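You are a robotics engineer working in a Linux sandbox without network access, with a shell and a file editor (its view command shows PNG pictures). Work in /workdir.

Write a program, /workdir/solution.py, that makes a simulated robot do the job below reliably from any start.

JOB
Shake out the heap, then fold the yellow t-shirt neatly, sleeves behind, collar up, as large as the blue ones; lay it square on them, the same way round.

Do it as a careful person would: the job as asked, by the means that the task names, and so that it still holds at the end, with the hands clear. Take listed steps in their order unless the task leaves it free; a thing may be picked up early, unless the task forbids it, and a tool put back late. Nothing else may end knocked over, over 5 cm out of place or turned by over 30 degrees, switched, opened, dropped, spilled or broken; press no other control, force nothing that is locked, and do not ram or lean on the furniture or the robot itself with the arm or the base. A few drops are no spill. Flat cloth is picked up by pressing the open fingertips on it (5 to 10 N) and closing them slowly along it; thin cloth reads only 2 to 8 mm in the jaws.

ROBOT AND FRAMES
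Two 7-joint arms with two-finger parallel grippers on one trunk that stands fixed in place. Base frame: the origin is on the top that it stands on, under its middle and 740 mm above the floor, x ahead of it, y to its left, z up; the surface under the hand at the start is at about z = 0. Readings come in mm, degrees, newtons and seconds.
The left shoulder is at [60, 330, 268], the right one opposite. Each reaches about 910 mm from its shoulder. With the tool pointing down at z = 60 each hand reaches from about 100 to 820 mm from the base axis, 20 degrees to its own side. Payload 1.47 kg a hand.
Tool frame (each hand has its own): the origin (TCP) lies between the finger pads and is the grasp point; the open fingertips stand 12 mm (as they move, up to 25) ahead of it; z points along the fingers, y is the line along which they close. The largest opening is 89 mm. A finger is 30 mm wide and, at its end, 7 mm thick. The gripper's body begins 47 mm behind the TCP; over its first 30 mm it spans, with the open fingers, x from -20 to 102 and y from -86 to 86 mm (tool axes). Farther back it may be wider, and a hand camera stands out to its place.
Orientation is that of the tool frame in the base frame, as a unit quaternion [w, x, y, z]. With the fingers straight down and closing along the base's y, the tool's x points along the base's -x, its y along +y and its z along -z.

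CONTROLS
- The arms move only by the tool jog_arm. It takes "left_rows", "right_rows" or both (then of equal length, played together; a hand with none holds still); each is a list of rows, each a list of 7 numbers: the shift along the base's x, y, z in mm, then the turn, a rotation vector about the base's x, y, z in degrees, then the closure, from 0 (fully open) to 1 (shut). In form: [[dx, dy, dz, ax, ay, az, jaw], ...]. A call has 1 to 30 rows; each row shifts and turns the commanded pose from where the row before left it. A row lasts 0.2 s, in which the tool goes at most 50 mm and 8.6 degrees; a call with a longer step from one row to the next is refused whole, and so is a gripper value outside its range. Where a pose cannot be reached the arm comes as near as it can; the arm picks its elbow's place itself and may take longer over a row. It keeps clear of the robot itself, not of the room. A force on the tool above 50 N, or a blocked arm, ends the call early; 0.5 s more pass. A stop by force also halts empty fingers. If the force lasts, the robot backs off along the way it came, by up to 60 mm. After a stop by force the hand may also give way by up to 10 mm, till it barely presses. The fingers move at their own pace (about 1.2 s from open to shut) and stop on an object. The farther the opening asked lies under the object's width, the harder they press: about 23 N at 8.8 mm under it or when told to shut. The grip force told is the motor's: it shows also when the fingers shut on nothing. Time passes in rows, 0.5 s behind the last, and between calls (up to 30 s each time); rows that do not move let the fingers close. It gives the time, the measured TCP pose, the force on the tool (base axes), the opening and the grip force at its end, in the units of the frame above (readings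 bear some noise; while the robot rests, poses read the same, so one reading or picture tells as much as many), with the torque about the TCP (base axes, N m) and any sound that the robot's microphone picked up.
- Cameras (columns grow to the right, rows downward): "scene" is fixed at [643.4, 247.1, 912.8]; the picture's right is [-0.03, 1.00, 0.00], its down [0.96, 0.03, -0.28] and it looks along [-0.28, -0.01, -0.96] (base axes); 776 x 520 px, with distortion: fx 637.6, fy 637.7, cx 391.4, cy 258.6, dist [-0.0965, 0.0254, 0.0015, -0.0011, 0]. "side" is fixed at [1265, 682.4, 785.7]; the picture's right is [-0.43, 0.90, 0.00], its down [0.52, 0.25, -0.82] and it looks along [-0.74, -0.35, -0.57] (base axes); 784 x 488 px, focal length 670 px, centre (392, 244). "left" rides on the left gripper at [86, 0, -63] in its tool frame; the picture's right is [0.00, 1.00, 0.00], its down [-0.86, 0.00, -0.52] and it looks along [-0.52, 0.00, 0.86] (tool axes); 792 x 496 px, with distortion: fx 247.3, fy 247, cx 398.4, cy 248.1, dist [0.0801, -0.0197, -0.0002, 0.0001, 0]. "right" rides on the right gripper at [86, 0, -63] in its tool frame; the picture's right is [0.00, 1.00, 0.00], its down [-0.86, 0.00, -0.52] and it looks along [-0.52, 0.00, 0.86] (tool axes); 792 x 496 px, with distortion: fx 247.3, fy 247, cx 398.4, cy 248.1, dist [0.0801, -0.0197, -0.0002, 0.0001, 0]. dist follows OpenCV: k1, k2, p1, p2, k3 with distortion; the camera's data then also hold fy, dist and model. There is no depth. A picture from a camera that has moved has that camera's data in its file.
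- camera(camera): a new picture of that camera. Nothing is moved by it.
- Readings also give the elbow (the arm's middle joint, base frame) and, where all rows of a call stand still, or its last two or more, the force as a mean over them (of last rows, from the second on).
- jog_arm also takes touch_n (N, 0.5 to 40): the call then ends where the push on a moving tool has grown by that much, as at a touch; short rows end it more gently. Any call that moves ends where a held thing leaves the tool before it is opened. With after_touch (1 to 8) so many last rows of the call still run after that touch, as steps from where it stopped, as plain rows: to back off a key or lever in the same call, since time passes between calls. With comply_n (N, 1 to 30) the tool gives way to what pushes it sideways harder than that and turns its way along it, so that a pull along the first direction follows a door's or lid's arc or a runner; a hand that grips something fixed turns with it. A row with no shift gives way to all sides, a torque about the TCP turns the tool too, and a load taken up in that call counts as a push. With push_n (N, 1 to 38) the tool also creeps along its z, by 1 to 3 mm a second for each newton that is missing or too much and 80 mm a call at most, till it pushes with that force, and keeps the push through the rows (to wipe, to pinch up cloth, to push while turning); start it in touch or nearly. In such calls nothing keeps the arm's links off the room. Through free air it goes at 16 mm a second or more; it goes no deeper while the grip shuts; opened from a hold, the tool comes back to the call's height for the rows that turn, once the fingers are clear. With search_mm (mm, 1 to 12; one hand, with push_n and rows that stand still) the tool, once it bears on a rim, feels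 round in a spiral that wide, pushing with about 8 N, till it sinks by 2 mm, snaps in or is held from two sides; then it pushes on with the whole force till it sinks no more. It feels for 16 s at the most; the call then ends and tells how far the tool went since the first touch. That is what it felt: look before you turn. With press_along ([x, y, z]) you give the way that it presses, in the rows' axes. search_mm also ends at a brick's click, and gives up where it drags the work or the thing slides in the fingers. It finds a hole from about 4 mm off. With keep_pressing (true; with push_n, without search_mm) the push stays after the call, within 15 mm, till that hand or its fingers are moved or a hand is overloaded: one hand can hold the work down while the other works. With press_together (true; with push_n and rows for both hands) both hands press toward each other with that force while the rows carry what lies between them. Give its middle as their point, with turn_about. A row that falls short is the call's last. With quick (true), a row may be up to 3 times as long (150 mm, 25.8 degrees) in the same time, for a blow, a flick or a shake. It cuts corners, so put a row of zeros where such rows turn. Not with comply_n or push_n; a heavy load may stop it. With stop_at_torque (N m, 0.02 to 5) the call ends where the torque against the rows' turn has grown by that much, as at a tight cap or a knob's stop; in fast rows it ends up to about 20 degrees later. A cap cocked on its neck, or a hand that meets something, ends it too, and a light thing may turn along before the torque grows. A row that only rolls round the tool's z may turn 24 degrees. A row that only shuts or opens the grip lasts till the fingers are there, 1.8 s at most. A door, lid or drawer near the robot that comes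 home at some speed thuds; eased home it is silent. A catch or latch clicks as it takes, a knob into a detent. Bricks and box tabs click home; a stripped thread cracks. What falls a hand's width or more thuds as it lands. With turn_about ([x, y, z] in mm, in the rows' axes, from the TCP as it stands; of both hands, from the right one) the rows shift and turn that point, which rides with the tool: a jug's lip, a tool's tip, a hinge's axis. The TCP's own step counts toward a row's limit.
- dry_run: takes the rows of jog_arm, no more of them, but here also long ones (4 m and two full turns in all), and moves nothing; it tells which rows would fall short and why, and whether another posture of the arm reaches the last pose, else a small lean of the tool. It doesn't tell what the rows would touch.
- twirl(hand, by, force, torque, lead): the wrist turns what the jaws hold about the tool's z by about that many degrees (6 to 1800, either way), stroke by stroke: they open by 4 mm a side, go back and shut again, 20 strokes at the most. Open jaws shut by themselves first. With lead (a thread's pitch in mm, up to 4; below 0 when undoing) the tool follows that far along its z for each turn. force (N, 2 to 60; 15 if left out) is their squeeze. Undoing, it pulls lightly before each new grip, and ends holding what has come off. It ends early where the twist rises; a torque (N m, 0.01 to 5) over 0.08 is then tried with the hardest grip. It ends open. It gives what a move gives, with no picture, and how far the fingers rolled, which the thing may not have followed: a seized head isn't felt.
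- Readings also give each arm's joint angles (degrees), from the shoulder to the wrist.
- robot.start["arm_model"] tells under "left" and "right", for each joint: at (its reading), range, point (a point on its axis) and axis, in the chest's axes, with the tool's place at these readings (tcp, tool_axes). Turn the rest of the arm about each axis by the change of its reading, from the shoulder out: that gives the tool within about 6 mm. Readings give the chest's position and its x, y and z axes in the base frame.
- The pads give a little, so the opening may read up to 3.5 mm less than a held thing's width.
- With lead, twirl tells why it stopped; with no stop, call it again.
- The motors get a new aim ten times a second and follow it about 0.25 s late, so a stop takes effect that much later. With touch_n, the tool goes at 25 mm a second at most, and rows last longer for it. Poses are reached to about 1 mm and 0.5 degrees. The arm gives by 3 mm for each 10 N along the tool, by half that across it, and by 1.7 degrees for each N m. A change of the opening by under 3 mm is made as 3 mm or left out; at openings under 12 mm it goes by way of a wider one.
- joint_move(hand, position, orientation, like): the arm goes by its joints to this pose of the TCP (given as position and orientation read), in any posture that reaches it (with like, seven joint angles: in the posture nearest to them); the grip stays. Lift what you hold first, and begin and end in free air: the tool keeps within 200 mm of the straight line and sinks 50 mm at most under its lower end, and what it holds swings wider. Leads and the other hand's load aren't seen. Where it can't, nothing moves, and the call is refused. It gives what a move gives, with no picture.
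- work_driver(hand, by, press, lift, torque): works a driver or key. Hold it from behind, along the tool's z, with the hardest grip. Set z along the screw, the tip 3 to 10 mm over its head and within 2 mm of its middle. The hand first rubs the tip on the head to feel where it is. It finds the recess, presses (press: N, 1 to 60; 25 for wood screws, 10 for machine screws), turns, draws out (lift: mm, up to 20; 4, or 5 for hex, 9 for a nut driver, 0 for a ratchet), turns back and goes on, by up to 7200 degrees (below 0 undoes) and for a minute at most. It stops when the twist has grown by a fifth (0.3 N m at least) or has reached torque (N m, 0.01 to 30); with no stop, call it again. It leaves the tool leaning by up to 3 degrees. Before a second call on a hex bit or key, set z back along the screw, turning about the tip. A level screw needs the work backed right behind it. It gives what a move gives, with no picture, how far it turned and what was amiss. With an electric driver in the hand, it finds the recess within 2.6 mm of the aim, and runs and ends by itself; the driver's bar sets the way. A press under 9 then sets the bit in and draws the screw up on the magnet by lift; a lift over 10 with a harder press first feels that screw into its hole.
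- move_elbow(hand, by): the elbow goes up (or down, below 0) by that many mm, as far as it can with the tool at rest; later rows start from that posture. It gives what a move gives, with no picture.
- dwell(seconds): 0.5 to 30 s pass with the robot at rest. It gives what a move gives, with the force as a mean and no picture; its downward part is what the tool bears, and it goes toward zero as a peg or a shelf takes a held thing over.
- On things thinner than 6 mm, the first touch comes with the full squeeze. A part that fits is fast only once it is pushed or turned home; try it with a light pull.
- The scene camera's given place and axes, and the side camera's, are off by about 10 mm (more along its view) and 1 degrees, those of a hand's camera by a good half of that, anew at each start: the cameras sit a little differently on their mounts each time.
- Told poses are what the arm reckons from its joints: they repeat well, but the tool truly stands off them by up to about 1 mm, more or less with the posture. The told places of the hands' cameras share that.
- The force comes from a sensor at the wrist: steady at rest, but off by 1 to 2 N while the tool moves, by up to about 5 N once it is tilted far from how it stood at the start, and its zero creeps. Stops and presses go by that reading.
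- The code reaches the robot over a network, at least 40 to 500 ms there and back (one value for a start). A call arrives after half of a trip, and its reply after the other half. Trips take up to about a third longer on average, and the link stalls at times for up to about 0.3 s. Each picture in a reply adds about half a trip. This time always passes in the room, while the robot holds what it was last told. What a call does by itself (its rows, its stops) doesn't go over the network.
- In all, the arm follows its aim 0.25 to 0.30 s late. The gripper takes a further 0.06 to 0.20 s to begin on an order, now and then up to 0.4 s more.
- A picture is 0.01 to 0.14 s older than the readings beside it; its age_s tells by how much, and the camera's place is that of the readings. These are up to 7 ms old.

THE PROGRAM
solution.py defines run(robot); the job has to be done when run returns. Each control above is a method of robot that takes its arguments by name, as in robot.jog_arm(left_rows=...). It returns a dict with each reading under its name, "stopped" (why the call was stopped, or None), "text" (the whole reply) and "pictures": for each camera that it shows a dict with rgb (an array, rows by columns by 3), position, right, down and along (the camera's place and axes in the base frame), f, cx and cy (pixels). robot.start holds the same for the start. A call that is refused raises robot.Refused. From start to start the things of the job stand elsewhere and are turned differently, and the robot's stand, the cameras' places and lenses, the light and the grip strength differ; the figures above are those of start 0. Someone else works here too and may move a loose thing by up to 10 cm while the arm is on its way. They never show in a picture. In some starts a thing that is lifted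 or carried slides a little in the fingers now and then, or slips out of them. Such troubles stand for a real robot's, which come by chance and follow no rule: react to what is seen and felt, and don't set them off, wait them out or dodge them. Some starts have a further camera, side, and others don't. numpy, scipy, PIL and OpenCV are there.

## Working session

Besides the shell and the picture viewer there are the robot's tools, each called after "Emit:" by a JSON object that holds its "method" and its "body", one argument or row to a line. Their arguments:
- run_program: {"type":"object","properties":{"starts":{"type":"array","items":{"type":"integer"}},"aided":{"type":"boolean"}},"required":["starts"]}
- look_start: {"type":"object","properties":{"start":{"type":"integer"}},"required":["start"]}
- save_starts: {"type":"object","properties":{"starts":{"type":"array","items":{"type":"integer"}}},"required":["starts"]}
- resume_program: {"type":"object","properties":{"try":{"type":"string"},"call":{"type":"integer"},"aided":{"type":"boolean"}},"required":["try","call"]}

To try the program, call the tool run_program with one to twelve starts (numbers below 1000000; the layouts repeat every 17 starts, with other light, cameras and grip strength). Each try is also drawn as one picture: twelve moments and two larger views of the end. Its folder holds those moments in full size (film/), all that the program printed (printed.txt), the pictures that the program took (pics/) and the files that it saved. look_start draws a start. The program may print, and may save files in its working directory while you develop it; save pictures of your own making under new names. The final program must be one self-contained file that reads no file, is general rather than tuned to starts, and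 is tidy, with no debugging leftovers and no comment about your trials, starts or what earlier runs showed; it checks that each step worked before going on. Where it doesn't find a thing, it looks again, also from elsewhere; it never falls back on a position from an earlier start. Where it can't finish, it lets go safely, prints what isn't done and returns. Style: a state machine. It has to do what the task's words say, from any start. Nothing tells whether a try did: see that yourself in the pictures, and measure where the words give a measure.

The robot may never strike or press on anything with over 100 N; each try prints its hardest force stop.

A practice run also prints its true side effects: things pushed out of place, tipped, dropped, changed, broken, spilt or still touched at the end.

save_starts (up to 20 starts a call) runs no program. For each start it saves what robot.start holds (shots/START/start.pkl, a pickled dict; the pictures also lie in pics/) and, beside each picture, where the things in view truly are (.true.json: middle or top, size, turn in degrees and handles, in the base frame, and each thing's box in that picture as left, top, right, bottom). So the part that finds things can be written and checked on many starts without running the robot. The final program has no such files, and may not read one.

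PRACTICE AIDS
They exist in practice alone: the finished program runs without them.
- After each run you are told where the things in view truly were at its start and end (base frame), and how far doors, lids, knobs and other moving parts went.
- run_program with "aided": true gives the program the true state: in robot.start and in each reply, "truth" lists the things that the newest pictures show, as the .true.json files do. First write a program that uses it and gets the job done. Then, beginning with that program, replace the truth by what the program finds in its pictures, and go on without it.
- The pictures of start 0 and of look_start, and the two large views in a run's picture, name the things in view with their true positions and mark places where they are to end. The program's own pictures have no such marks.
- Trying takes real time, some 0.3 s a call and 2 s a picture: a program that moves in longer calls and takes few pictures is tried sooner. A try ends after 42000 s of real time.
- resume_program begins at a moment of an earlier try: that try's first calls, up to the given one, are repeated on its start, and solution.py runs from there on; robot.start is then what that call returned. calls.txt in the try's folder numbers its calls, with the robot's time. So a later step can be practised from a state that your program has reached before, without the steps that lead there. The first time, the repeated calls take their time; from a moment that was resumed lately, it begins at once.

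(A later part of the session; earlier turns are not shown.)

```bash
cd /workdir; export OPENBLAS_NUM_THREADS=1; cat > /tmp/f1.py <<'EOF'
import sys; sys.path.insert(0,'/workdir/dev')
from views import *
data=[]
for f in sorted(glob.glob('/workdir/runs/*/face.pkl')):
    run=f.split('/')[-2]; no=int(run.split('start')[1]); V=run_views(run,no)
    for n,origin,angle,x,vs in recs(f):
        views=[load() for m,cam,load,_ in V if n-3<m<=n and cam!='scene']
        data.append((run,n,origin,angle,x,[dict(rgb=v.rgb,position=v.position,axes=v.axes,lens=v.lens,dist=v.dist,blinds=v.blinds) for v in views]))
pickle.dump(data,open('/workdir/data/faces.pkl','wb'))
EOF
python /tmp/f1.py; cat > dev/faces.py <<'EOF'
import sys; sys.path.insert(0,'/workdir/dev')
from lib import *
def faces():
    for run,n,origin,angle,x,vs in pickle.load(open('/workdir/data/faces.pkl','rb')):
        views=[]
        for d in vs:
            v=View.__new__(View); v.__dict__.update(d); views.append(v)
        yield run,n,Frame(origin,angle),x,views
def patch(v,fr,cy=LENGTH-40,half=(105,75),step=.9,h=5):
    g=np.stack(np.meshgrid(np.arange(-half[0],half[0],step),cy+np.arange(half[1],-half[1],-step)),-1); P=fr.at(g.reshape(-1,2)).reshape(*g.shape[:2],3)+h*UP
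    im=cv2.remap(v.rgb,v.project(P),None,cv2.INTER_CUBIC)[...,::-1].astype(float); return np.clip(im*150/np.median(im[len(im)//2:,:,1]),0,255).astype('u1').copy()
if __name__=='__main__':
    ims=[]
    for run,n,fr,x,views in sorted(faces(),key=lambda d:d[3]>0):
        v=views[0]; im=patch(v,fr); e=fr.local(v.position)-[0,LENGTH-40]
        cv2.putText(im,'%s %d %s %d,%d,%d'%(run[-2:],n,'B' if x>0 else 'F',*e,v.position[2]),(2,160),0,.45,(255,255,255),1); ims.append(im)
    while len(ims)%7: ims.append(ims[0]*0)
    cv2.imwrite('/tmp/m.jpg',np.vstack([np.hstack(ims[i:i+7]) for i in range(0,len(ims),7)]),[1,93])
EOF
python dev/faces.py
```

```text
(no output)
```

View /tmp/m.jpg

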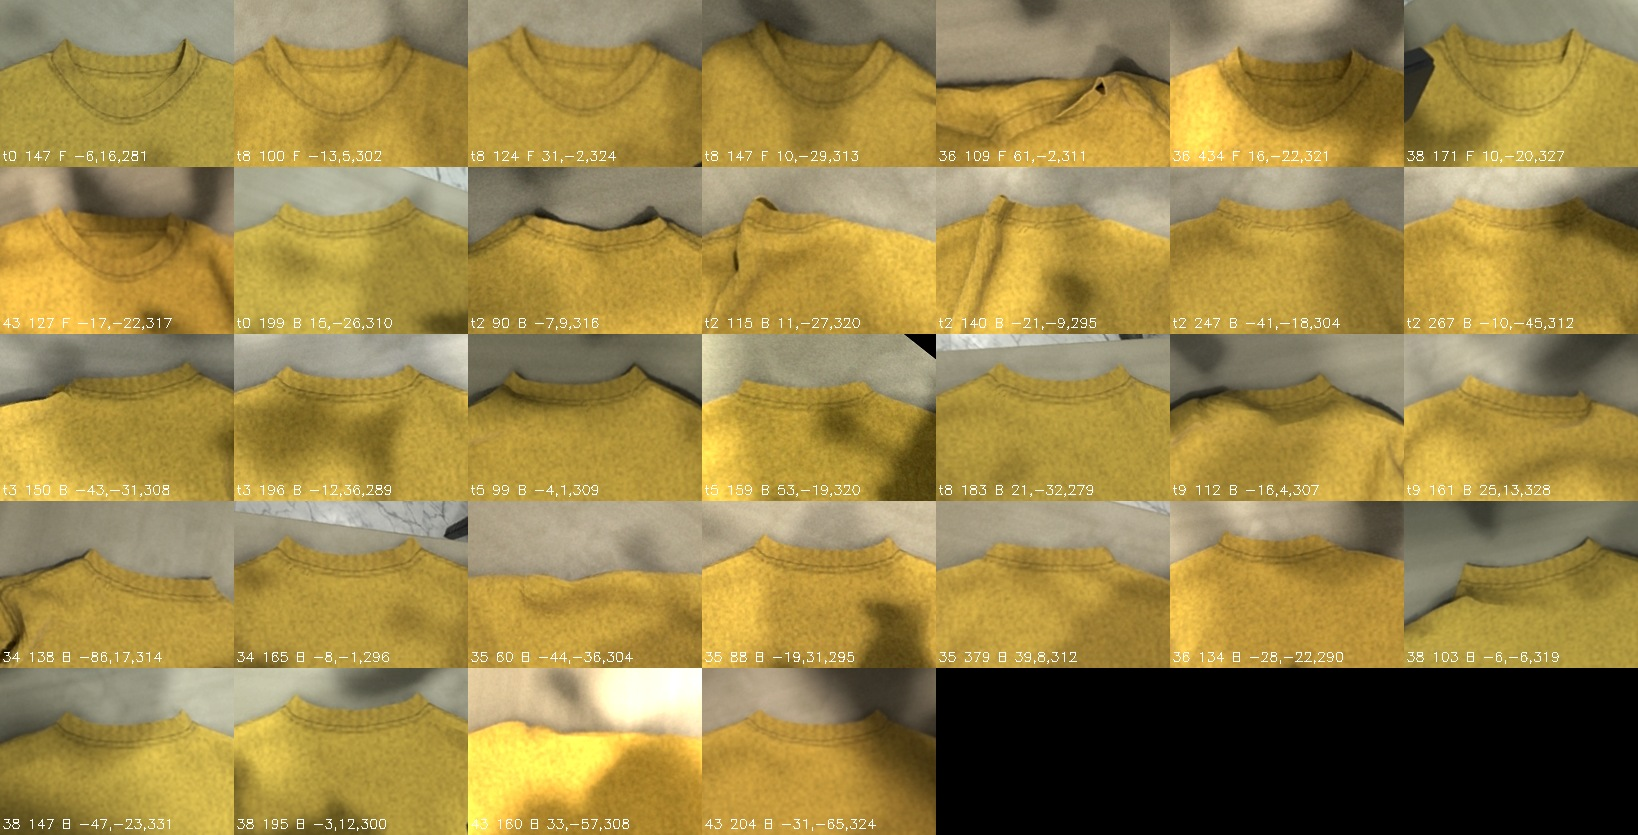

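```bash
cd /workdir; export OPENBLAS_NUM_THREADS=1; cat > /tmp/f2.py <<'EOF'
import sys; sys.path.insert(0,'/workdir/dev')
from faces import *
def seam(view,frame,neck,height,w=4,blur=0.7,span=52,clip=(-0.06,0.12),radii=(48,56,64,72,82),parts=3):
    line=np.arange(-110,111,1.0); cells=frame.at(np.stack(np.meshgrid(line,line),-1).reshape(-1,2)+neck).reshape(len(line),len(line),3)+height*UP
    shade=cv2.remap(np.log(view.rgb[...,:2].mean(2,dtype=np.float32)+5),view.project(cells),None,cv2.INTER_CUBIC); shade=cv2.GaussianBlur(shade,(0,0),blur)
    best=(0,None)
    xs=np.arange(-span,span+1,2.0)
    for r in radii:
        a=xs/r; tot=[]
        for aa in a:
            n=np.array([np.sin(aa),-np.cos(aa)]); p=np.array([110,110-66+r])+r*n
            s=[cv2.getRectSubPix(shade,(61,53),tuple(map(float,p+d*n))) for d in (-w,0,w)]
            tot.append(np.clip(np.minimum(s[0],s[2])-s[1],*clip))
        tot=np.array(tot)
        if parts==1: sc=tot.mean(0)
        else: sc=np.mean([ndi.maximum_filter(t.mean(0),(3,3)) for t in np.array_split(tot,parts)],0)
        if sc.max()>best[0]: best=sc.max(),(r,*(np.array(np.unravel_index(sc.argmax(),sc.shape))[::-1]-[30,26]))
    return best
D=sorted(faces(),key=lambda d:d[3]>0)
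for kw in [{},dict(parts=1),dict(w=3),dict(w=5,blur=1),dict(span=40),dict(span=62),dict(parts=5),dict(clip=(-0.03,0.08))]:
    t=time.time(); r=[seam(v[0],fr,(0,LENGTH),5,**kw) for _,_,fr,x,v in D]; s=np.array([a[0] for a in r])*1000; F=np.array([d[3]<0 for d in D])
    print(kw,'F',s[F].round().astype(int),'B',np.sort(s[~F])[::-1].round().astype(int)[:12],'%.2f'%((time.time()-t)/len(D)))
    if not kw: print([tuple(map(int,a[1])) for a in r if a[1]][:8])
EOF
python /tmp/f2.py
```

```text
{} F [87 64 74 73 38 36 79 73] B [25 23 15 12 11 11 11 10 10 10  9  9] 0.04
[(56, 9, -4), (64, -10, -1), (56, 0, 2), (56, 8, 10), (48, -3, 5), (48, 8, 8), (56, 0, 3), (64, 4, 4)]
{'parts': 1} F [83 57 67 70 30 21 76 66] B [15 12 11 11  9  8  8  7  7  7  7  6] 0.03
{'w': 3} F [83 56 63 62 33 28 71 67] B [22 19 17 12 10  9  8  8  8  8  8  8] 0.03
{'w': 5, 'blur': 1} F [83 64 76 69 41 37 76 65] B [26 24 19 18 14 13 13 12 11  9  9  7] 0.03
{'span': 40} F [85 61 71 67 50 33 79 74] B [28 27 16 16 15 14 14 13 13 12 12 11] 0.03
{'span': 62} F [87 68 75 75 27 46 76 64] B [21 20 12 11 11 11 10 10  9  9  8  8] 0.03
{'parts': 5} F [89 66 78 74 40 38 81 75] B [26 25 17 15 14 14 14 13 13 13 13 13] 0.04
{'clip': (-0.03, 0.08)} F [68 54 63 63 30 34 66 61] B [25 22 16 14 13 12 12 12 12 11 11 11] 0.04
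```

```bash
cd /workdir; export OPENBLAS_NUM_THREADS=1; cat > /tmp/f3.py <<'EOF'
import sys; sys.path.insert(0,'/workdir/dev')
from views import *
import re
def keep(v): return dict(rgb=v.rgb,position=v.position,axes=v.axes,lens=v.lens,dist=v.dist,blinds=v.blinds)
packs=[];piles=[]
for d in sorted(glob.glob('/workdir/runs/019_*')+glob.glob('/workdir/runs/025_*')):
    run=d.split('/')[-1]; no=int(run.split('start')[1])
    if no==48: continue
    V=run_views(run,no); lines=open(d+'/printed.txt',errors='ignore').read().split('\n'); last=0
    for i,l in enumerate(lines):
        m=re.match(r'(\d+) camera',l)
        if m: last=int(m[1])
        views=lambda:[keep(load()) for n,cam,load,_ in V if last-3<n<=last and cam!='scene']
        if 'PACKET at' in l and 'own [' in l:
            own=np.array(re.search(r'own \[([^\]]*)\] ([\d.]+)',l)[1].split()+[0],float); ang=float(re.search(r'own \[([^\]]*)\] ([\d.]+)',l)[2]); size=np.array(re.search(r'size \[([^\]]*)\]',l)[1].split(),float)
            T=eval(re.search(r'\{.*\}',lines[i+1])[0]); packs.append((run,last,own,ang,size,T['centre'][2],views()))
        if l.startswith('  PILE'):
            m=re.match(r'  PILE \[([^\]]*)\] ([-\d.]+) \[([^\]]*)\]',l); piles.append((run,last,np.array(m[1].split(),float),float(m[2]),np.array(m[3].split(),float),41,views())); print(run,l)
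pickle.dump((packs,piles),open('/workdir/data/packs.pkl','wb')); print(len(packs),len(piles))
EOF
python /tmp/f3.py
cat > /tmp/f4.py <<'EOF'
import sys; sys.path.insert(0,'/workdir/dev')
from faces import *
FRONT,BACK=((48,56,64,72,82),62),((130,200,400),46)
def find_seam(views,frame,lowest,height,kind,parts=5,w=4,play=(30,26)):
    radii,span=kind
    line=np.arange(-110,111.0); cells=frame.at(np.stack(np.meshgrid(line,line),-1)+lowest)+height*UP
    best=(0.0,np.zeros(2))
    for view in views:
        probes=cells[110:170:20,70:151:20].reshape(-1,3)
        if not (unhidden(view.position,probes,view.blinds).all() and view.holds(view.project(probes)).all()): continue
        shade=cv2.GaussianBlur(cv2.remap(np.log(view.rgb.mean(2,dtype=np.float32)+5),view.project(cells),None,cv2.INTER_CUBIC),(0,0),0.7)
        for r in radii:
            darkness=[]
            for a in np.linspace(-span,span,60)/r:
                n=np.array([np.sin(a),-np.cos(a)])
                inner,on,outer=(cv2.getRectSubPix(shade,(2*play[0]+1,2*play[1]+1),(np.array([110,110+r])+(r+d)*n).tolist()) for d in (-w,0,w))
                darkness.append(np.clip(np.minimum(inner,outer)-on,-0.06,0.12))
            c=np.mean([ndi.maximum_filter(p.mean(0),3) for p in np.array_split(darkness,parts)],0)
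            best=max(best,(c.max(),np.array(np.unravel_index(c.argmax(),c.shape))[::-1]-play),key=by_cost)
    return best
def mk(vs):
    out=[]
    for d in vs: v=View.__new__(View); v.__dict__.update(d); out.append(v)
    return out
D=sorted(faces(),key=lambda d:d[3]>0); F=np.array([d[3]<0 for d in D]); I=lambda a:(np.array(a)*1000).round().astype(int)
for k in (1,2):
    s=I([find_seam(v[:k],fr,(0,LENGTH-66),5,FRONT)[0] for _,_,fr,x,v in D]); print('front seam',s[F],s[~F])
    r=[find_seam(v[:k],fr,(0,LENGTH-30),5,BACK,3,5) for _,_,fr,x,v in D]; s=I([a[0] for a in r]); print('back seam ',s[F],s[~F])
print([a[1].tolist() for a in r])
packs,piles=pickle.load(open('/workdir/data/packs.pkl','rb'))
for run,n,own,ang,size,z,vs in packs:
    b=Box(own,ang,size); h=62 if z>35 else 22; r=find_seam(mk(vs),b,(0,52),h,FRONT); print(run[-2:],n,I(r[0]),r[1].tolist(),'old',I(find_collar(mk(vs),b,(0,size[1]/2),h,30)[0]),end=' | ')
print()
for run,n,own,ang,size,z,vs in piles:
    bs=[Box(own,ang,size).facing(ang+t) for t in (0,90,180,270)]
    r=[find_seam(mk(vs),b,(0,b.size[1]/2-60),41,FRONT) for b in bs]
    print(run,I([a[0] for a in r]),r[0][1],'old',I([find_collar(mk(vs),b,(0,b.size[1]/2),41)[0] for b in bs]))
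EOF
python /tmp/f4.py
```

```text
019_start0   PILE [308.1  46.3   0. ] 121.7 [202.5 223. ] BLUE [308.0, 45.0, 31.0] 124.0
019_start2   PILE [-220.3   93.6    0. ] 46.9 [206.  226.1] BLUE [-211.0, 99.0, 31.0] 50.0
019_start3   PILE [-261.6  229.9    0. ] 41.5 [203.3 224.6] BLUE [-262.0, 231.0, 31.0] 44.0
019_start5   PILE [-238.3  169.4    0. ] 17.7 [196.3 214.2] BLUE [-237.0, 176.0, 31.0] 20.0
019_start8   PILE [264.9  40.8   0. ] 152.4 [202.7 222.8] BLUE [265.0, 39.0, 31.0] 155.0
019_start9   PILE [-170.3  116.2    0. ] 59.4 [205.9 224.9] BLUE [-164.0, 121.0, 31.0] 61.0
025_start34   PILE [308.2  42.6   0. ] 123.8 [200.5 221.4] BLUE [308.0, 45.0, 31.0] 124.0
025_start35   PILE [288.7  57.5   0. ] 162.8 [201.5 222.3] BLUE [287.0, 59.0, 31.0] 164.0
025_start36   PILE [-209.2   95.8    0. ] 49.4 [201.4 221.1] BLUE [-211.0, 99.0, 31.0] 50.0
025_start38   PILE [-270.4  172.9    0. ] 37.6 [203.3 224.5] BLUE [-268.0, 172.0, 31.0] 38.0
025_start43   PILE [-161.6  121.1    0. ] 60.5 [200.7 219.7] BLUE [-164.0, 121.0, 31.0] 61.0
104 11
front seam [89 67 79 81 33 51 80 67] [12 15 12  4 14 15 12  4 15 12 12  8 11 29 14 10 11 11 14 20 11 13  8  8]
back seam  [58 59 42 64 92 67 63 33] [ 34 120  41  42  50  56  62  30  84  27  49  61  42  29  58  59  48  28  51  61  33  51 104  43]
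front seam [89 69 81 81 34 57 80 84] [12 15 12  9 14 15 13  8 15 13 12  8 17 29 14 12 11 16 14 23 11 17 10 12]
back seam  [ 58  59  45 106  92  67  73  50] [ 35 120  41  42  50  56  62  30  84  68  49  61  42  29  58  96  48  33  51  61  44  51 117  49]
[[7, 0], [-12, 4], [13, 10], [17, 23], [-19, -8], [5, -7], [-1, 9], [-3, -14], [-11, 9], [16, 9], [-27, 11], [-10, 15], [2, 12], [3, 12], [4, 11], [-25, 8], [-14, 4], [-21, 18], [10, 8], [6, -3], [21, 10], [29, -7], [-1, 4], [-21, -5], [15, 6], [4, 7], [-7, 13], [-16, 6], [-4, -1], [5, 12], [29, 4], [4, -1]]
t0 284 80 [-6, -18] old 83 | t0 304 73 [-3, -14] old 75 | t0 327 57 [8, -4] old 35 | t0 350 86 [-1, 4] old 73 | t0 373 82 [-16, 7] old 87 | t0 396 74 [-7, 10] old 69 | t2 344 67 [0, -13] old 74 | t2 362 67 [-18, 19] old 70 | t2 384 86 [-20, -14] old 56 | t2 405 79 [-11, -17] old 74 | t3 276 88 [2, 2] old 87 | t3 296 63 [2, -9] old 46 | t3 301 62 [5, -9] old 43 | t3 314 46 [17, -1] old 32 | t5 234 68 [2, -18] old 59 | t5 255 50 [25, 8] old 38 | t5 270 47 [27, 8] old 40 | t5 284 48 [25, 8] old 38 | t5 299 47 [25, 9] old 37 | t5 313 48 [26, 8] old 40 | t5 329 50 [27, 8] old 35 | t5 348 48 [26, 8] old 37 | t5 362 48 [27, 8] old 38 | t5 377 49 [25, 8] old 40 | t5 392 51 [27, 8] old 41 | t5 411 49 [26, 8] old 40 | t5 428 49 [27, 8] old 37 | t5 442 49 [26, 8] old 39 | t5 457 48 [25, 8] old 37 | t5 472 48 [27, 8] old 39 | t5 486 50 [27, 8] old 38 | t5 500 48 [27, 8] old 42 | t5 515 48 [26, 8] old 41 | t5 531 48 [26, 9] old 40 | t5 545 47 [29, 9] old 39 | t5 561 50 [26, 8] old 38 | t5 587 47 [26, 8] old 37 | t5 601 49 [26, 8] old 40 | t5 616 48 [28, 9] old 41 | t5 634 53 [26, 8] old 39 | t5 651 49 [28, 8] old 38 | t5 666 50 [27, 8] old 37 | t5 682 49 [29, 9] old 39 | t5 700 47 [25, 8] old 40 | t5 715 49 [27, 8] old 37 | t5 729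 50 [27, 8] old 36 | t5 746 50 [24, 8] old 40 | t5 760 51 [27, 8] old 39 | t5 777 48 [26, 8] old 41 | t5 792 48 [27, 8] old 42 | t5 807 49 [27, 8] old 36 | t5 824 46 [28, 9] old 40 | t5 838 47 [26, 8] old 36 | t5 856 49 [29, 10] old 37 | t5 871 49 [25, 8] old 37 | t5 886 48 [28, 8] old 36 | t5 901 48 [24, 8] old 36 | t5 915 52 [27, 8] old 38 | t5 931 48 [28, 8] old 35 | t5 947 13 [-25, 16] old 22 | t5 955 48 [28, 8] old 39 | t5 969 50 [25, 8] old 39 | t5 988 49 [25, 8] old 39 | t5 1008 49 [26, 8] old 37 | t5 1023 49 [25, 8] old 37 | t5 1038 47 [28, 9] old 35 | t5 1052 48 [27, 8] old 41 | t5 1068 48 [29, 9] old 35 | t5 1087 46 [27, 8] old 39 | t5 1107 46 [29, 10] old 40 | t5 1122 51 [28, 8] old 37 | t5 1137 49 [29, 9] old 40 | t5 1151 48 [27, 9] old 37 | t5 1169 50 [25, 8] old 37 | t5 1182 46 [26, 8] old 38 | t5 1196 51 [24, 8] old 36 | t5 1215 48 [27, 8] old 39 | t5 1229 47 [29, 10] old 40 | t9 245 54 [-12, -21] old 67 | t9 302 0 [0.0, 0.0] old 0 | 34 235 63 [1, 1] old 80 | 34 253 76 [3, 5] old 68 | 34 274 74 [-10, 1] old 100 | 34 290 83 [-1, 10] old 98 | 34 309 85 [-13, 8] old 104 | 34 324 85 [-11, 6] old 88 | 34 343 84 [-23, 12] old 100 | 34 360 84 [-19, 9] old 86 | 35 159 60 [-24, 9] old 20 | 35 177 73 [-18, 0] old 85 | 35 193 71 [-11, -8] old 46 | 35 212 66 [-14, 9] old 80 | 35 228 73 [-18, 13] old 59 | 35 240 77 [-17, 11] old 77 | 35 451 78 [3, -17] old 64 | 35 468 80 [5, -13] old 53 | 35 483 71 [-2, -20] old 45 | 36 192 57 [12, -14] old 17 | 36 227 82 [-9, -5] old 86 | 36 247 78 [-15, -1] old 78 | 36 263 56 [10, 3] old 43 | 36 288 88 [8, 11] old 83 | 43 261 74 [2, -7] old 78 | 43 291 76 [18, 0] old 90 | 
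019_start0 [59 14  9  8] [-11 -12] old [112  35   6   6]
019_start2 [58  8  3  9] [-4 16] old [95 12  3 18]
019_start3 [52 10  5 10] [-12  -8] old [115  26   6   3]
019_start5 [69 11  9 10] [-5 18] old [103  23  10  24]
019_start8 [65 14  6 12] [-12 -11] old [120  27   3  35]
019_start9 [75  8  8 18] [-13  -7] old [115  13  10  36]
025_start34 [81  2  8  6] [ 6 17] old [119  11   5  23]
025_start35 [56 14 15 14] [-8 -7] old [115  29  19  37]
025_start36 [49 15  5 17] [-9 -7] old [111  47  10  13]
025_start38 [57 12  8  7] [-8 -9] old [99 32 15 24]
025_start43 [61 16  8 12] [ -6 -17] old [118  18   3  20]
```

```bash
cd /workdir; dev/f.sh 025_start38 190; grep -a REHEARSE runs/025_start38/printed.txt | cut -c1-120
```

```text
  PILE [-270.4  172.9    0. ] 37.6 [203.3 224.5] BLUE [-268.0, 172.0, 31.0] 38.0
  SEE 1 area 33032 open 0 flat 0 face 0 [] None T 0.18 top 129.0 cross 8 clock 121
  HOLD one sure 0.06  spot [614, -24] 192 side 1 keep 0 lift 1 s0.1 r[275, -149, 12]>[600, -27, 12] 2s
  PINCH r w6.0 z12 0s
  SEE 2 area 62512 open 0 flat 0 face 0 [] None T 0.35 top 38.0 cross -18 clock 500
  HOLD one sure 0.72  spot [614, -24] 192 side 1 keep 0 lift 1 s0.1 r[420, -113, 7]>[600, -27, 12] 3s
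  PINCH r w6.5 z5 0s
  SEE 3 area 65748 open 0 flat 0 face 0 [] None T 0.38 top 42.0 cross -3 clock 832
  HOLD SS sure 0.93  spot [486, 60] 228 side 1 keep 0 lift 1 s2.5 l[112, -82, 9]>[305, 203, 12] r[602, -23, 10]>[647, -105, 11] 18s
  PINCH l w3.2 z5 r w4.8 z6 0s
  SEE 4 area 113888 open 0 flat 0 face 0 [] None T 0.64 top 27.0 cross -47 clock 1179
  HOLD AS sure 0.71  spot [486, 60] 228 side 1 keep 0 lift 1 s3.3 l[619, -81, 7]>[335, 176, 10] r[292, -189, 7]>[618, -78, 11] 7s
  PINCH l w3.6 z3 r w4.8 z5 0s
  FACE contrast 0.028 [-22.  16.] cross 136 call 103 frame [ 187.5 -171.2] 34.0
  SEE 5 area 156952 open 1 flat 0 face 1 [2.1 0.1 1.  0.6 0.7] ([188, -171], 34) T 0.87 top 29.0 cross 136 clock 1775
  HOLD swap sure 1.00 straight spot [338, 38] 264 side 1 keep -1 lift 1 s7.0 l[130, -32, 9]>[193, 38, 10] r[284, -297, 9]>[480, 8, 10] 55s
  PINCH l w3.6 z7 r w2.0 z7 0s
  SEE 6 area 95780 open 0 flat 0 face 0 [] None T 0.53 top 51.0 cross -57 clock 2198
  HOLD HH sure 1.00  spot [508, 39] 216 side 1 keep 1 lift 1 s1.5 l[484, 0, 6]>[403, 158, 11] r[186, 57, 4]>[588, -97, 9] 6s
  PINCH l w3.6 z4 r w4.1 z2 0s
  FACE contrast 0.017 [-12.  24.] cross 146 call 147 frame [511.6  48.7] 215.9
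  SEE 7 area 165596 open 1 flat 1 face 1 [0.6 0.5 1.  0.2 0.2] ([512, 49], 216) T 0.9 top 28.0 cross 146 clock 2693
  FOLDS {1: 107} FOLD_SIDE [512, 49] 215.9 T 0.9 top 28.0 cross 146
  TROUBLE NoWay('the arms cannot fold the side in where the shirt lies')
  HOLD HH sure 1.00 straight spot [252, 165] 276 side -1 keep 0 lift 1 s5.0 l[409, 163, 4]>[398, 165, 10] r[597, -82, 4]>[110, 135, 10] 15s
  PINCH l w4.1 z3 r w3.6 z2 0s
  FACE contrast 0.068 [0. 0.] cross -135 call 171 frame [245.6 196.5] 282.1
  SEE 9 area 163756 open 1 flat 1 face -1 [0.4 0.4 1.  0.3 0.3] ([246, 197], 282) T 0.9 top 31.0 cross -135 clock 3454
  HOLD HH sure 1.00 straight spot [529, 60] 228 side 1 keep 1 lift 1 s8.8 l[402, 208, 5]>[411, 146, 14] r[98, 154, 6]>[626, -48, 13] 40s
  PINCH l w4.1 z3 r w3.2 z3 0s
  FACE contrast 0.014 [18. -2.] cross 145 call 195 frame [534.9  69.5] 227.0
  SEE 10 area 166720 open 1 flat 0 face 1 [0.4 0.6 1.5 0.1 0.2] ([535, 69], 227) T 0.92 top 22.0 cross 145 clock 3933
  HOLD HH sure 1.00 straight spot [508, 39] 216 side 1 keep 1 lift 1 s0.7 l[418, 175, 8]>[410, 147, 9] r[642, -38, 6]>[581, -87, 9] 9s
  PINCH l w2.7 z5 r w3.2 z3 0s
  TROUBLE Trouble('the move was stopped: stopped in row 2 (left hand): the arm was blocked (forearm on something outside); the commanded pose is now the measured one')
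  SEE 11 area 66580 open 0 flat 0 face 0 [] None T 0.38 top 62.0 cross 28 clock 4187
  HOLD AA sure 0.21  spot [507, 81] 228 side 1 keep 0 lift 1 s0.4 l[142, -147, 7]>[386, 171, 9] r[339, -306, 12]>[609, -30, 11] 6s
  PINCH l w3.6 z3 r w4.8 z15 0s
  TROUBLE Slip('the cloth has slipped out of a hand')
  SEE 12 area 56428 open 0 flat 0 face 0 [] None T 0.3 top 82.0 cross -21 clock 4560
  HOLD one sure 0.42  spot [614, -24] 192 side 1 keep 0 lift 1 s0.1 r[254, -5, 7]>[600, -27, 12] 2s
  PINCH r w4.1 z7 0s
  SEE 13 area 89556 open 0 flat 0 face 0 [] None T 0.49 top 43.0 cross -26 clock 4835
  HOLD AS sure 0.38  spot [486, 60] 228 side 1 keep 0 lift 1 s3.2 l[512, 27, 7]>[335, 176, 10] r[444, -178, 7]>[618, -78, 10] 5s
  PINCH l w4.1 z6 r w4.1 z3 0s
  TROUBLE Trouble('there is no free way for the arms')
REFUSED joint_move it found no way there; nothing moved
REFUSED joint_move it found no way there; nothing moved
Not done: the yellow shirt does not lie folded on the pile. Stopped while seeing how the yellow shirt lies: the yellow shirt cannot be found.
  REHEARSE [550, 39] 216 folding -10.7 9s
  REHEARSE [512, 49] 215 folding -7.3 8s
```

```bash
cd /workdir; grep -a -A12 -E "^19[6-9] " runs/025_start38/printed.txt | cut -c1-200 | head -30; echo ...; grep -a -A42 "SEE 13" runs/025_start38/printed.txt | cut -c1-210; cat dev/leant.py dev/why.py dev/spots.py
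```

```text
196 joint_move left  | think 9.4 real 26/4013 t 507.6(+12.9)  l[413, 172, 136] w88.4 f1 r[301, -356, 203] w88.7 f0 dq 4
197 joint_move right  | think 0.0 real 12/4026 t 512.8(+5.2)  l[413, 171, 136] w88.4 f1 r[642, -41, 135] w88.7 f0 dq 2
  DRY every row is in reach
198 camera left  | think 0.0 real 1/4028 t 512.8(+0.0) 
  AIM left [ 3. -6.] 0s
199 camera right  | think 0.4 real 2/4031 t 512.8(+0.0) 
  AIM right [-3. -6.] 0s
200 jog_arm 4  | think 0.4 real 13/4044 t 515.6(+2.8)  l[415, 172, 33] w35.5 f0 r[641, -48, 32] w36.0 f0
201 jog_arm 4 push | think 0.0 real 40/4084 t 517.6(+2.0)  l[415, 156, 29] w2.7 f3 r[628, -47, 28] w3.2 f6
  PINCH l w2.7 z5 r w3.2 z3 0s
202 jog_arm 16  | think 0.0 real 69/4153 t 520.8(+3.2) stopped in row 14 (left hand): the arm was blocked; the commanded pose is now the measured one l[225, -22, 347] w2.4 f2 r[375, -266, 357] w3.2 f1
203 jog_arm 11  | think 0.0 real 13/4166 t 521.7(+0.9) stopped in row 2 (left hand): the arm was blocked (forearm on something outside); the commanded pose is now the measured one l[226, -22, 346] w2.
  TROUBLE Trouble('the move was stopped: stopped in row 2 (left hand): the arm was blocked (forearm on something outside); the commanded pose is now the measured one')
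204 jog_arm 8  | think 0.0 real 29/4195 t 523.6(+1.9) stopped in row 6 (left hand): the arm was blocked (forearm on something outside); the commanded pose is now the measured one l[226, -22, 176] w13.
205 jog_arm 4  | think 0.0 real 18/4213 t 525.9(+2.3)  l[225, -22, 180] w39.6 f2 r[374, -265, 137] w40.5 f0
206 jog_arm 3  | think 0.0 real 3/4216 t 527.6(+1.7)  l[225, -22, 183] w88.7 f2 r[374, -265, 152] w88.7 f0
seeing how the yellow shirt lies
207 joint_move left  | think 0.3 real 4/4220 t 529.5(+1.9)  l[222, 39, 150] w88.7 f0 r[374, -265, 152] w88.7 f0 dq 1
...
  SEE 13 area 89556 open 0 flat 0 face 0 [] None TRUE open 0.49 top 43.0 cross -26 clock 4835
shaking the shirt out
  HOLD AS sure 0.38  spot [486, 60] 228 side 1 keep 0 lift 1 strain 3.2 cost 12 l[512, 27, 7]>[335, 176, 10] lean 6 r[444, -178, 7]>[618, -78, 10] lean 6 5s
251 joint_move left  | think 5.6 real 16/4901 t 609.5(+7.3)  l[408, 110, 229] w88.7 f1 r[345, -152, 502] w88.7 f0 dq 0
252 joint_move left  | think 0.0 real 7/4908 t 611.9(+2.4)  l[514, 30, 137] w88.7 f1 r[345, -152, 502] w88.7 f0 dq 2
253 joint_move right  | think 0.0 real 7/4915 t 615.1(+3.2)  l[514, 31, 137] w88.7 f1 r[444, -181, 137] w88.7 f0 dq 0
  DRY every row is in reach
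254 camera left  | think 0.0 real 1/4922 t 615.1(+0.0) 
  AIM left [ 6.  -1.5] 0s
255 camera right  | think 0.6 real 2/4924 t 615.1(+0.0) 
  AIM right [1.5 1.5] 0s
256 jog_arm 4  | think 0.3 real 13/4937 t 619.1(+4.0)  l[514, 28, 34] w46.1 f0 r[445, -180, 33] w45.6 f0
257 jog_arm 4 push | think 0.0 real 58/4995 t 621.4(+2.3)  l[513, 8, 31] w4.1 f4 r[440, -163, 28] w4.1 f1
  PINCH l w4.1 z6 r w4.1 z3 0s
258 jog_arm 15  | think 0.0 real 94/5090 t 625.0(+3.6)  l[99, -212, 437] w2.7 f2 r[228, -358, 438] w4.1 f0
259 jog_arm 12  | think 0.5 real 96/5187 t 628.9(+3.9) stopped in row 7 (left hand): the force on the tool changed by as much as was asked; the commanded pose now lies on the row's line, as far along as the too
  GO_ON key 5 strain 1183.4 (planned 3.1) dq {'l': [-2, 1, 5, 5, 7, -17, -6], 'r': [0, -3, -1, 0, 9, 5, 3]} {'l': [23, -51, 51, 128, 59, 43, -9], 'r': [25, -46, -23, 114, -11, 112, -104]}
260 jog_arm 1  | think 0.4 real 44/5231 t 630.9(+2.0)  l[56, -171, 438] w40.0 f2 r[270, -399, 438] w4.1 f0
261 jog_arm 2  | think 0.0 real 22/5254 t 632.1(+1.2)  l[21, -138, 441] w40.0 f2 r[307, -432, 439] w4.1 f0
  GO_ON key 5 strain 2.9 (planned 1183.4) dq {'l': [3, -1, -5, -4, -8, 17, 7], 'r': [0, 3, 1, -1, -9, -5, -3]} {'l': [26, -52, 45, 123, 51, 59, -3], 'r': [25, -42, -22, 113, -20, 107, -106]}
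  STRETCH span 399 1s
262 camera side  | think 0.0 real 3/5257 t 632.1(+0.0) 
263 jog_arm 21  | think 0.0 real 99/5356 t 637.2(+5.1)  l[341, 178, 34] w40.0 f1 r[621, -79, 34] w4.1 f1
264 camera side  | think 0.0 real 3/5359 t 637.2(+0.0) 
265 jog_arm 12  | think 0.0 real 56/5416 t 640.3(+3.1)  l[336, 193, 139] w88.4 f2 r[648, -74, 139] w88.7 f0
seeing how the yellow shirt lies
266 joint_move left  | think 0.4 real 7/5423 t 642.8(+2.5)  l[317, 67, 278] w88.4 f2 r[648, -74, 139] w88.7 f0 dq 1
267 joint_move right  | think 0.0 real 3/5427 t 644.7(+1.9)  l[317, 67, 278] w88.4 f2 r[386, -168, 300] w88.7 f1 dq 1
268 joint_move right  | think 0.0 real 3/5430 t 646.2(+1.5)  l[316, 67, 278] w88.4 f2 r[319, -168, 455] w88.7 f0 dq 1
269 camera right  | think 0.0 real 1/5431 t 646.2(+0.0) 
270 camera left  | think 0.0 real 1/5432 t 646.2(+0.0) 
271 camera scene  | think 0.0 real 1/5434 t 646.2(+0.0) 
272 camera scene  | think 0.4 real 2/5436 t 646.2(+0.0) 
273 camera left  | think 0.0 real 1/5437 t 646.2(+0.0) 
274 camera right  | think 0.0 real 1/5438 t 646.2(+0.0) 
275 joint_move left  | think 1.0 real 5/5445 t 650.1(+3.9)  l[160, 115, 231] w88.4 f0 r[319, -167, 455] w88.7 f0 dq 2
276 joint_move left  | think 0.0 real 3/5447 t 651.4(+1.3)  l[112, 105, 140] w88.4 f1 r[319, -167, 455] w88.7 f0 dq 1
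277 joint_move left  | think 0.0 real 5/5452 t 653.6(+2.2)  l[-51, 211, 157] w88.4 f0 r[319, -167, 455] w88.7 f0 dq 4
278 joint_move left  | think 0.0 real 5/5458 t 656.1(+2.5)  l[-350, 65, 190] w88.4 f1 r[319, -167, 455] w88.7 f1 dq 1
279 joint_move left  | think 0.0 real 6/5464 t 658.9(+2.8)  l[-399, 444, 294] w88.4 f3 r[319, -167, 455] w88.7 f1 dq 4
280 joint_move right  | think 0.0 real 7/5471 t 661.9(+3.0)  l[-399, 444, 294] w88.4 f4 r[-4, 155, 403] w88.7 f1 dq 2
281 camera left  | think 0.0 real 1/5472 t 661.9(+0.0) 
282 camera right  | think 0.0 real 2/5473 t 661.9(+0.0) 
"""where arms leant on something, and the least model gaps of each run"""
import sys; sys.path.insert(0,'/workdir/dev')
from lib import *
for d in sorted(glob.glob('/workdir/runs/%s_start*'%sys.argv[1])):
    n=int(d.split('start')[1])%17; s=start(n); arms=arms_of(s); room=Room(*ROOMS[n]); least=[]
    for i,(name,a,rep) in enumerate(recs(d+'/log.pkl')):
        if not isinstance(rep,dict) or 'left_joint angles' not in rep: continue
        c={h:arms[h].spheres(np.radians(rep[h+'_joint angles'])[None])[0] for h in HANDS}
        for h in HANDS:
            g=room.gaps(c[h]); k=g[4:].argmin()+4; least.append((g[k],i,h,k,(c[h][k]@room.axes.T-[room.end,room.wall,0]).round()))
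        lines=[l for l in rep['text'].split('\n') if 'leant' in l]
        if lines or 'blocked' in (rep['stopped'] or ''): print(d[-12:],i,name,lines,(rep['stopped'] or '')[:90],least[-2:],'between',sphere_gaps(c['left'],RADII,c['right'],RADII).min().round())
    print(d[-12:],'least',[(round(x[0]),*x[1:4]) for x in sorted(least,key=by_cost)[:4]],[l for l in rep['text'].split('\n') if 'hardest' in l])
import sys; sys.path.insert(0,'/workdir/dev')
from land import *
def why(c,least=2.0):
    pl=c.planner; out=[]; cen={}
    for h in c.hands:
        arm=pl.arms[h]; q=c.postures[h]; cen[h]=ce=arm.spheres(q); room=pl.room.gaps(ce)[:,4:]
        own=sphere_gaps(ce[:,WRIST:],RADII[WRIST:],ce[:,:SHOULDER+1],RADII[:SHOULDER+1])+5
        sp=np.degrees(np.minimum(q-arm.limits[:,0],arm.limits[:,1]-q)); sp[:,3]=np.minimum(sp[:,3],(np.degrees(q[:,3])-STRAIGHT_ELBOW)/2)
        m=np.array([norm(arm.pose(q[k:k+1])[0][0]-c.poses(s)[h][0]) for k,s in enumerate(c.stages)])
        for n,v,o,f in(('room',room,4,lambda g:(40-g)/9),('own',own,WRIST,lambda g:(40-g)/9),('joint',sp,1,lambda g:(10-g)/2.5),('miss',-m[:,None],0,lambda g:-g/3-1)):
            k,j=np.unravel_index(v.argmin(),v.shape)
            if f(v.min())>least: out.append(f'{h[0]} {n}#{j+o} {v.min():.0f} @{c.stages[k]:.1f}')
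    if len(c.hands)==2:
        g=sphere_gaps(cen['left'],RADII,cen['right'],RADII); k,j=np.unravel_index(g.argmin(),g.shape)
        if (40-g.min())/9>least: out.append(f'pair#{j} {g.min():.0f} @{c.stages[k]:.1f}')
        l,r=cen['left'],cen['right']; cloth=l[...,-1:,:2]+np.linspace(0,1,6)[:,None]*(r-l)[...,-1:,:2]; g=sphere_gaps(cloth,-20,pl.posts[:,:2],pl.posts[:,2]); k,j=np.unravel_index(g.argmin(),g.shape)
        if (40-g.min())/9>least: out.append(f'cloth {g.min():.0f} @{c.stages[k]:.1f}')
    return 'strain %.1f cost %.0f '%(c.strain,c.cost)+', '.join(out)
if __name__=='__main__':
    i=int(sys.argv[1]); h=handler(i); c=Carrier(h,SIZE); pile=h.room.pile; x,y,a=PACK[i]; p=Box([x,y,0],a,(208,230)); o=drawn(p.corners())
    pol=Course.polish
    def polish(s,*a):
        b=s.cost; t=time.time(); r=pol(s,*a); print('    draft %.0f ->'%b,why(s),'%.1fs'%(time.time()-t),flush=True); return r
    Course.polish=polish
    for short,turn in eval(sys.argv[2]):
        g=Box(pile.origin+short*heading(pile.angle+turn/2),pile.angle+turn,p.size); print(short,turn,g.origin.round(),[(round(float(w[0])),list(w[1])) for w in h.hands_for(c.edge_grips(o,p)[::8])])
        l=c.lift(o,p,g)
        if l: describe(l)
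import sys; sys.path.insert(0,'/workdir/dev')
from lib import *
from mock0 import Kin
PILES={2:(-211,99,50),3:(-262,231,44),4:(-268,172,38),5:(-237,176,20),6:(-201,173,65),7:(-189,150,49),9:(-164,121,61),10:(-172,147,35),12:(-227,122,50),13:(-271,166,27),16:(-295,261,60),15:(-213,-390,130)}
SIZE=np.array([215.,244.])
def true_pile(i):
    k=Kin(i); b=[t for t in k.truth if 'blue' in t['name']]
    if b and i%17 not in(15,): return Box(b[0]['centre'],b[0]['yaw']+90,(210,233),41.)
    x,y,a=PILES[i%17]; return Box([x,y,0],a,(210,233),41.)
def handler(i):
    k=Kin(i); k.room.pile=true_pile(i); return Handler(Body(k),k.room)
def canvas(h):
    room=h.room; im=np.full((440,440,3),255,'u1'); px=lambda p:np.stack([220-p[...,1]/4.6,240-p[...,0]/4.6],-1).astype('i4')
    c=np.array([(room.end-a)*room.axes[0]+(room.wall-b)*room.axes[1] for a,b in((0,0),(1430,0),(1430,810),(0,810))]); cv2.fillPoly(im,[px(c)],(190,215,225)); cv2.line(im,px(c[0]),px(c[1]),(0,0,0),3)
    for p in h.planner.posts: cv2.circle(im,px(p),int(p[2]/4.6),(60,60,60),-1)
    cv2.fillPoly(im,[px(room.pile.corners())],(200,140,60)); cv2.circle(im,px(room.pile.at([0,100])),4,(90,40,0),-1); return im,px
def describe(c,full=True):
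    if not c: return print('  no course')
    print('  COURSE strain %.1f cost %.1f'%(c.strain,c.cost),len(c.stages),'stages')
    for k in range(c.count*full):
        print('    ',k,*['%s %s yaw %4.0f lean %2.0f to %4.0f |'%(h[0],p.round(),bearing(f[:,0]),np.degrees(np.arccos(-f[2,2])),bearing(f[:,2])) for h,(p,f) in c.poses(k).items()])
def sheet(ims,cols=3):
    while len(ims)%cols: ims.append(ims[0]*0)
    cv2.imwrite('/tmp/m.jpg',np.vstack([np.hstack(ims[i:i+cols]) for i in range(0,len(ims),cols)]))
```

```bash
cd /workdir; export OPENBLAS_NUM_THREADS=1; cat > /tmp/b1.py <<'EOF'
import sys; sys.path.insert(0,'/workdir/dev')
from views import *
s=start(38); arms=arms_of(s); room=Room(*ROOMS[38%17])
R=list(recs('/workdir/runs/025_start38/log.pkl'))
for n in (201,202,203,204,205):
    r=R[n-1][2]; q=np.radians(r['left_joint angles']); c=arms['left'].spheres(q[None])[0]; g=room.gaps(c)
    print(n,r['left_joint angles'],r['left_elbow'],r['left_position']); print('  ',g[4:].round().astype(int))
    k=g[4:].argmin()+4; print('  ',k,c[k],(c[k]@room.axes.T-[room.end,room.wall,0]).round(), [l for l in r['text'].split('\n') if 'lean' in l or 'hard' in l])
V=run_views('025_start38',38); print([(n,load().name) for n,cam,load,_ in V if n in(262,264,269,270,271,208,209,210,211)])
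EOF
python /tmp/b1.py; python dev/leant.py 025 2>&1 | cut -c1-330
```

```text
201 [46.1, 7.1, -19.5, 158.4, -3.6, -2.6, 30.9] [132.0, 281.3, 552.9] [415.0, 155.8, 29.2]
   [206 202 196 178 110  48  46  44  85  92 132 144  89  73 123 104  97  84  74  82  58  44  89  98]
   25 [480.  163.9 113.6] [-295.  -88.  114.] []
202 [96.4, -38.9, -54.6, 141.5, 47.1, 61.9, -45.3] [120.0, 484.9, 515.0] [225.0, -22.3, 346.7]
   [242 215 169 123  87  60  22 -22 -22 -10  46  69  84 103 115  89 162 205 228 223 260 222 264 236]
   12 [217.8 485.8 482.9] [-709.  -46.  483.] ['the left forearm leant on something, up to 58 N', 'hardest press of base, trunk or arm so far: 54 N']
203 [96.4, -38.8, -54.9, 141.5, 47.3, 61.8, -45.8] [120.7, 483.9, 514.9] [226.2, -22.2, 345.6]
   [242 215 170 123  87  60  22 -21 -23 -10  45  68  83 102 114  87 160 203 229 223 261 223 266 238]
   12 [217.8 486.  482.7] [-709.  -45.  483.] ['the left forearm leant on something, up to 54 N', 'hardest press of base, trunk or arm so far: 54 N']
204 [125.7, -29.7, -92.2, 147.3, 55.0, 55.3, -75.8] [188.0, 419.1, 522.0] [226.2, -21.5, 175.6]
   [207 178 140 123  87  59  20 -23 -22  -9  46  71  94 116 120  86 159 175 165 164 149 222 169 150]
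   11 [226.7 476.9 482. ] [-696.  -45.  482.] ['the left forearm leant on something, up to 40 N', 'hardest press of base, trunk or arm so far: 54 N']
205 [124.6, -29.5, -90.7, 147.4, 55.1, 55.5, -75.1] [185.1, 419.1, 523.1] [225.3, -22.5, 179.8]
   [209 180 142 124  88  60  22 -21 -21  -7  48  73  95 117 122  88 161 179 169 166 153 226 173 150]
   11 [224.6 477.2 483.4] [-698.  -47.  483.] ['the left forearm leant on something, up to 29 N', 'hardest press of base, trunk or arm so far: 54 N']
[(210, '249_right.png'), (211, '250_left.png'), (262, '305_side.png'), (264, '308_side.png'), (269, '313_right.png'), (270, '314_left.png'), (271, '315_scene.png')]
/025_start34 least [(26, 6, 'left', np.int64(13)), (27, 226, 'left', np.int64(11)), (28, 324, 'left', np.int64(11)), (30, 360, 'left', np.int64(14))] []
/025_start35 least [(27, 199, 'right', np.int64(23)), (27, 42, 'right', np.int64(26)), (30, 171, 'left', np.int64(12)), (30, 193, 'left', np.int64(13))] []
/025_start36 least [(10, 273, 'left', np.int64(13)), (18, 312, 'left', np.int64(9)), (19, 313, 'left', np.int64(9)), (19, 314, 'left', np.int64(9))] []
/025_start38 201 jog_arm ['the left forearm leant on something, up to 58 N'] stopped in row 14 (left hand): the arm was blocked; the commanded pose is now the measured [(np.float64(-22.495959311144418), 201, 'left', np.int64(12), array([-709.,  -46.,  483.])), (np.float64(62.847529192387185), 201, 'right', np.int64(19), array([ 
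/025_start38 202 jog_arm ['the left forearm leant on something, up to 54 N'] stopped in row 2 (left hand): the arm was blocked (forearm on something outside); the comm [(np.float64(-22.648570465867806), 202, 'left', np.int64(12), array([-709.,  -45.,  483.])), (np.float64(60.92051076188619), 202, 'right', np.int64(19), array([ -
/025_start38 203 jog_arm ['the left forearm leant on something, up to 40 N'] stopped in row 6 (left hand): the arm was blocked (forearm on something outside); the comm [(np.float64(-22.52619838874665), 203, 'left', np.int64(11), array([-696.,  -45.,  482.])), (np.float64(174.62757065701913), 203, 'right', np.int64(24), array([ -
/025_start38 204 jog_arm ['the left forearm leant on something, up to 29 N']  [(np.float64(-21.264399576908374), 204, 'left', np.int64(11), array([-698.,  -47.,  483.])), (np.float64(177.86801828577143), 204, 'right', np.int64(24), array([ -42., -412.,  176.]))] between 142.0
/025_start38 least [(-23, 202, 'left', np.int64(12)), (-23, 203, 'left', np.int64(11)), (-22, 201, 'left', np.int64(12)), (-21, 204, 'left', np.int64(11))] []
/025_start43 least [(27, 25, 'left', np.int64(11)), (27, 246, 'left', np.int64(23)), (28, 21, 'left', np.int64(12)), (28, 91, 'left', np.int64(13))] []
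/025_start48 least [] []
```

```bash
cd /workdir; export OPENBLAS_NUM_THREADS=1; cat > /tmp/j1.py <<'EOF'
import sys; sys.path.insert(0,'/workdir/dev')
from views import *
data=[]
for d in sorted(glob.glob('/workdir/runs/019_*')+glob.glob('/workdir/runs/025_*')):
    no=int(d.split('start')[1]); 
    if no==48: continue
    now=start(no)
    for n,(name,a,r) in enumerate(recs(d+'/log.pkl'),1):
        if name=='jog_arm' and 'push_n' not in a and 'touch_n' not in a and (not r['stopped'] or (no==38 and n==202)):
            for h in HANDS:
                rows=a.get(h+'_rows')
                if rows and norm(np.array(rows)[:,:3]).sum()>150:
                    w,x,y,z=now[h+'_orientation']; data.append((no,n,h,np.radians(now[h+'_joint angles']),np.array(now[h+'_position']),Rotation.from_quat([x,y,z,w]).as_matrix(),np.array(rows)[:14 if r['stopped'] else 99],np.radians(r[h+'_joint angles']),bool(a.get('quick'))))
        if 'left_position' in r: now=r
pickle.dump(data,open('/workdir/data/jogs.pkl','wb')); print(len(data))
A={}
errs=[]
for no,n,h,q0,p,f,rows,q1,quick in data:
    if no not in A: A[no]=arms_of(start(no))
    arm=A[no][h]; q=q0[None]; tr=[]
    for row in rows:
        for k in range(2):
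            p=p+row[:3]/2; f=spin(np.radians(row[3:6])/2)@f; q,_=arm.follow(q,(p+TIP*f[:,2])[None],f[None],3)
        tr.append(np.degrees(q[0]))
    e=norm(arm.spheres(q)[0,11]-arm.spheres(q1[None])[0,11]); errs.append(e); tr=np.array(tr)
    if e>60: print(no,n,h[0],'elbow off %d'%e,'q0',np.degrees(q0).round().astype(int),'model',tr[-1].round().astype(int),'real',np.degrees(q1).round().astype(int),'max q3 %d min|q5| %d'%(tr[:,3].max(),np.abs(tr[:,5]).min()))
print(np.percentile(errs,[50,75,90,95,99])); print(np.degrees(A[38]['left'].limits))
EOF
python /tmp/j1.py
```

```text
412
9 99 l elbow off 63 q0 [ 48 -38  36 149  -5 -11  25] model [ 69  29 -42 123  44  40 -52] real [ 44  22 -16 125  27  33 -41] max q3 149 min|q5| 2
9 255 l elbow off 158 q0 [ 90   4 -15 126 -80  71 -81] model [137  30  17  77 -37 124 -30] real [ 72  27  70  86 -34 112 -20] max q3 121 min|q5| 75
9 256 l elbow off 260 q0 [ 72  27  70  86 -34 112 -20] model [  5  63 133 176 -63  66  28] real [ 72  27  70  86 -34 112 -20] max q3 176 min|q5| 66
9 256 r elbow off 372 q0 [  23 -102   27  146   42  117  128] model [-34 -82  84 108  84 125 110] real [  24 -104   32  141   44  117  133] max q3 141 min|q5| 112
9 257 r elbow off 170 q0 [  24 -104   32  141   44  117  133] model [  58 -116   68  166   67  105  152] real [ 71 -87  63 168  52  80 165] max q3 165 min|q5| 105
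38 202 l elbow off 66 q0 [ 46   7 -20 158  -4  -3  31] model [113 -41 -54 143  71  59 -61] real [ 96 -39 -55 142  47  62 -45] max q3 158 min|q5| 2
38 202 r elbow off 96 q0 [ 20  47   4  83  10  52 110] model [ 17 -40  -4 116  -9 114  79] real [ 17 -22  -3 116  -4  95  86] max q3 116 min|q5| 53
38 222 l elbow off 115 q0 [ 59  20  -3  96  84 114 -52] model [ 60  54  -4  93  75 108 -85] real [ 58  32  -2 100  77 111 -70] max q3 100 min|q5| 108
[  2.6   3.9   6.9  18.1 113.1]
[[-175.  175.]
 [-116.  118.]
 [-175.  175.]
 [  -3.  181.]
 [-175.  175.]
 [ -95.  178.]
 [-175.  175.]]
```

```bash
cd /workdir; export OPENBLAS_NUM_THREADS=1; python dev/z.py 2 700 '025_start38/pics/305_side.png' '025_start38/pics/308_side.png' '025_start38/pics/313_right.png' '025_start38/pics/315_scene.png'
```

```text
(no output)
```

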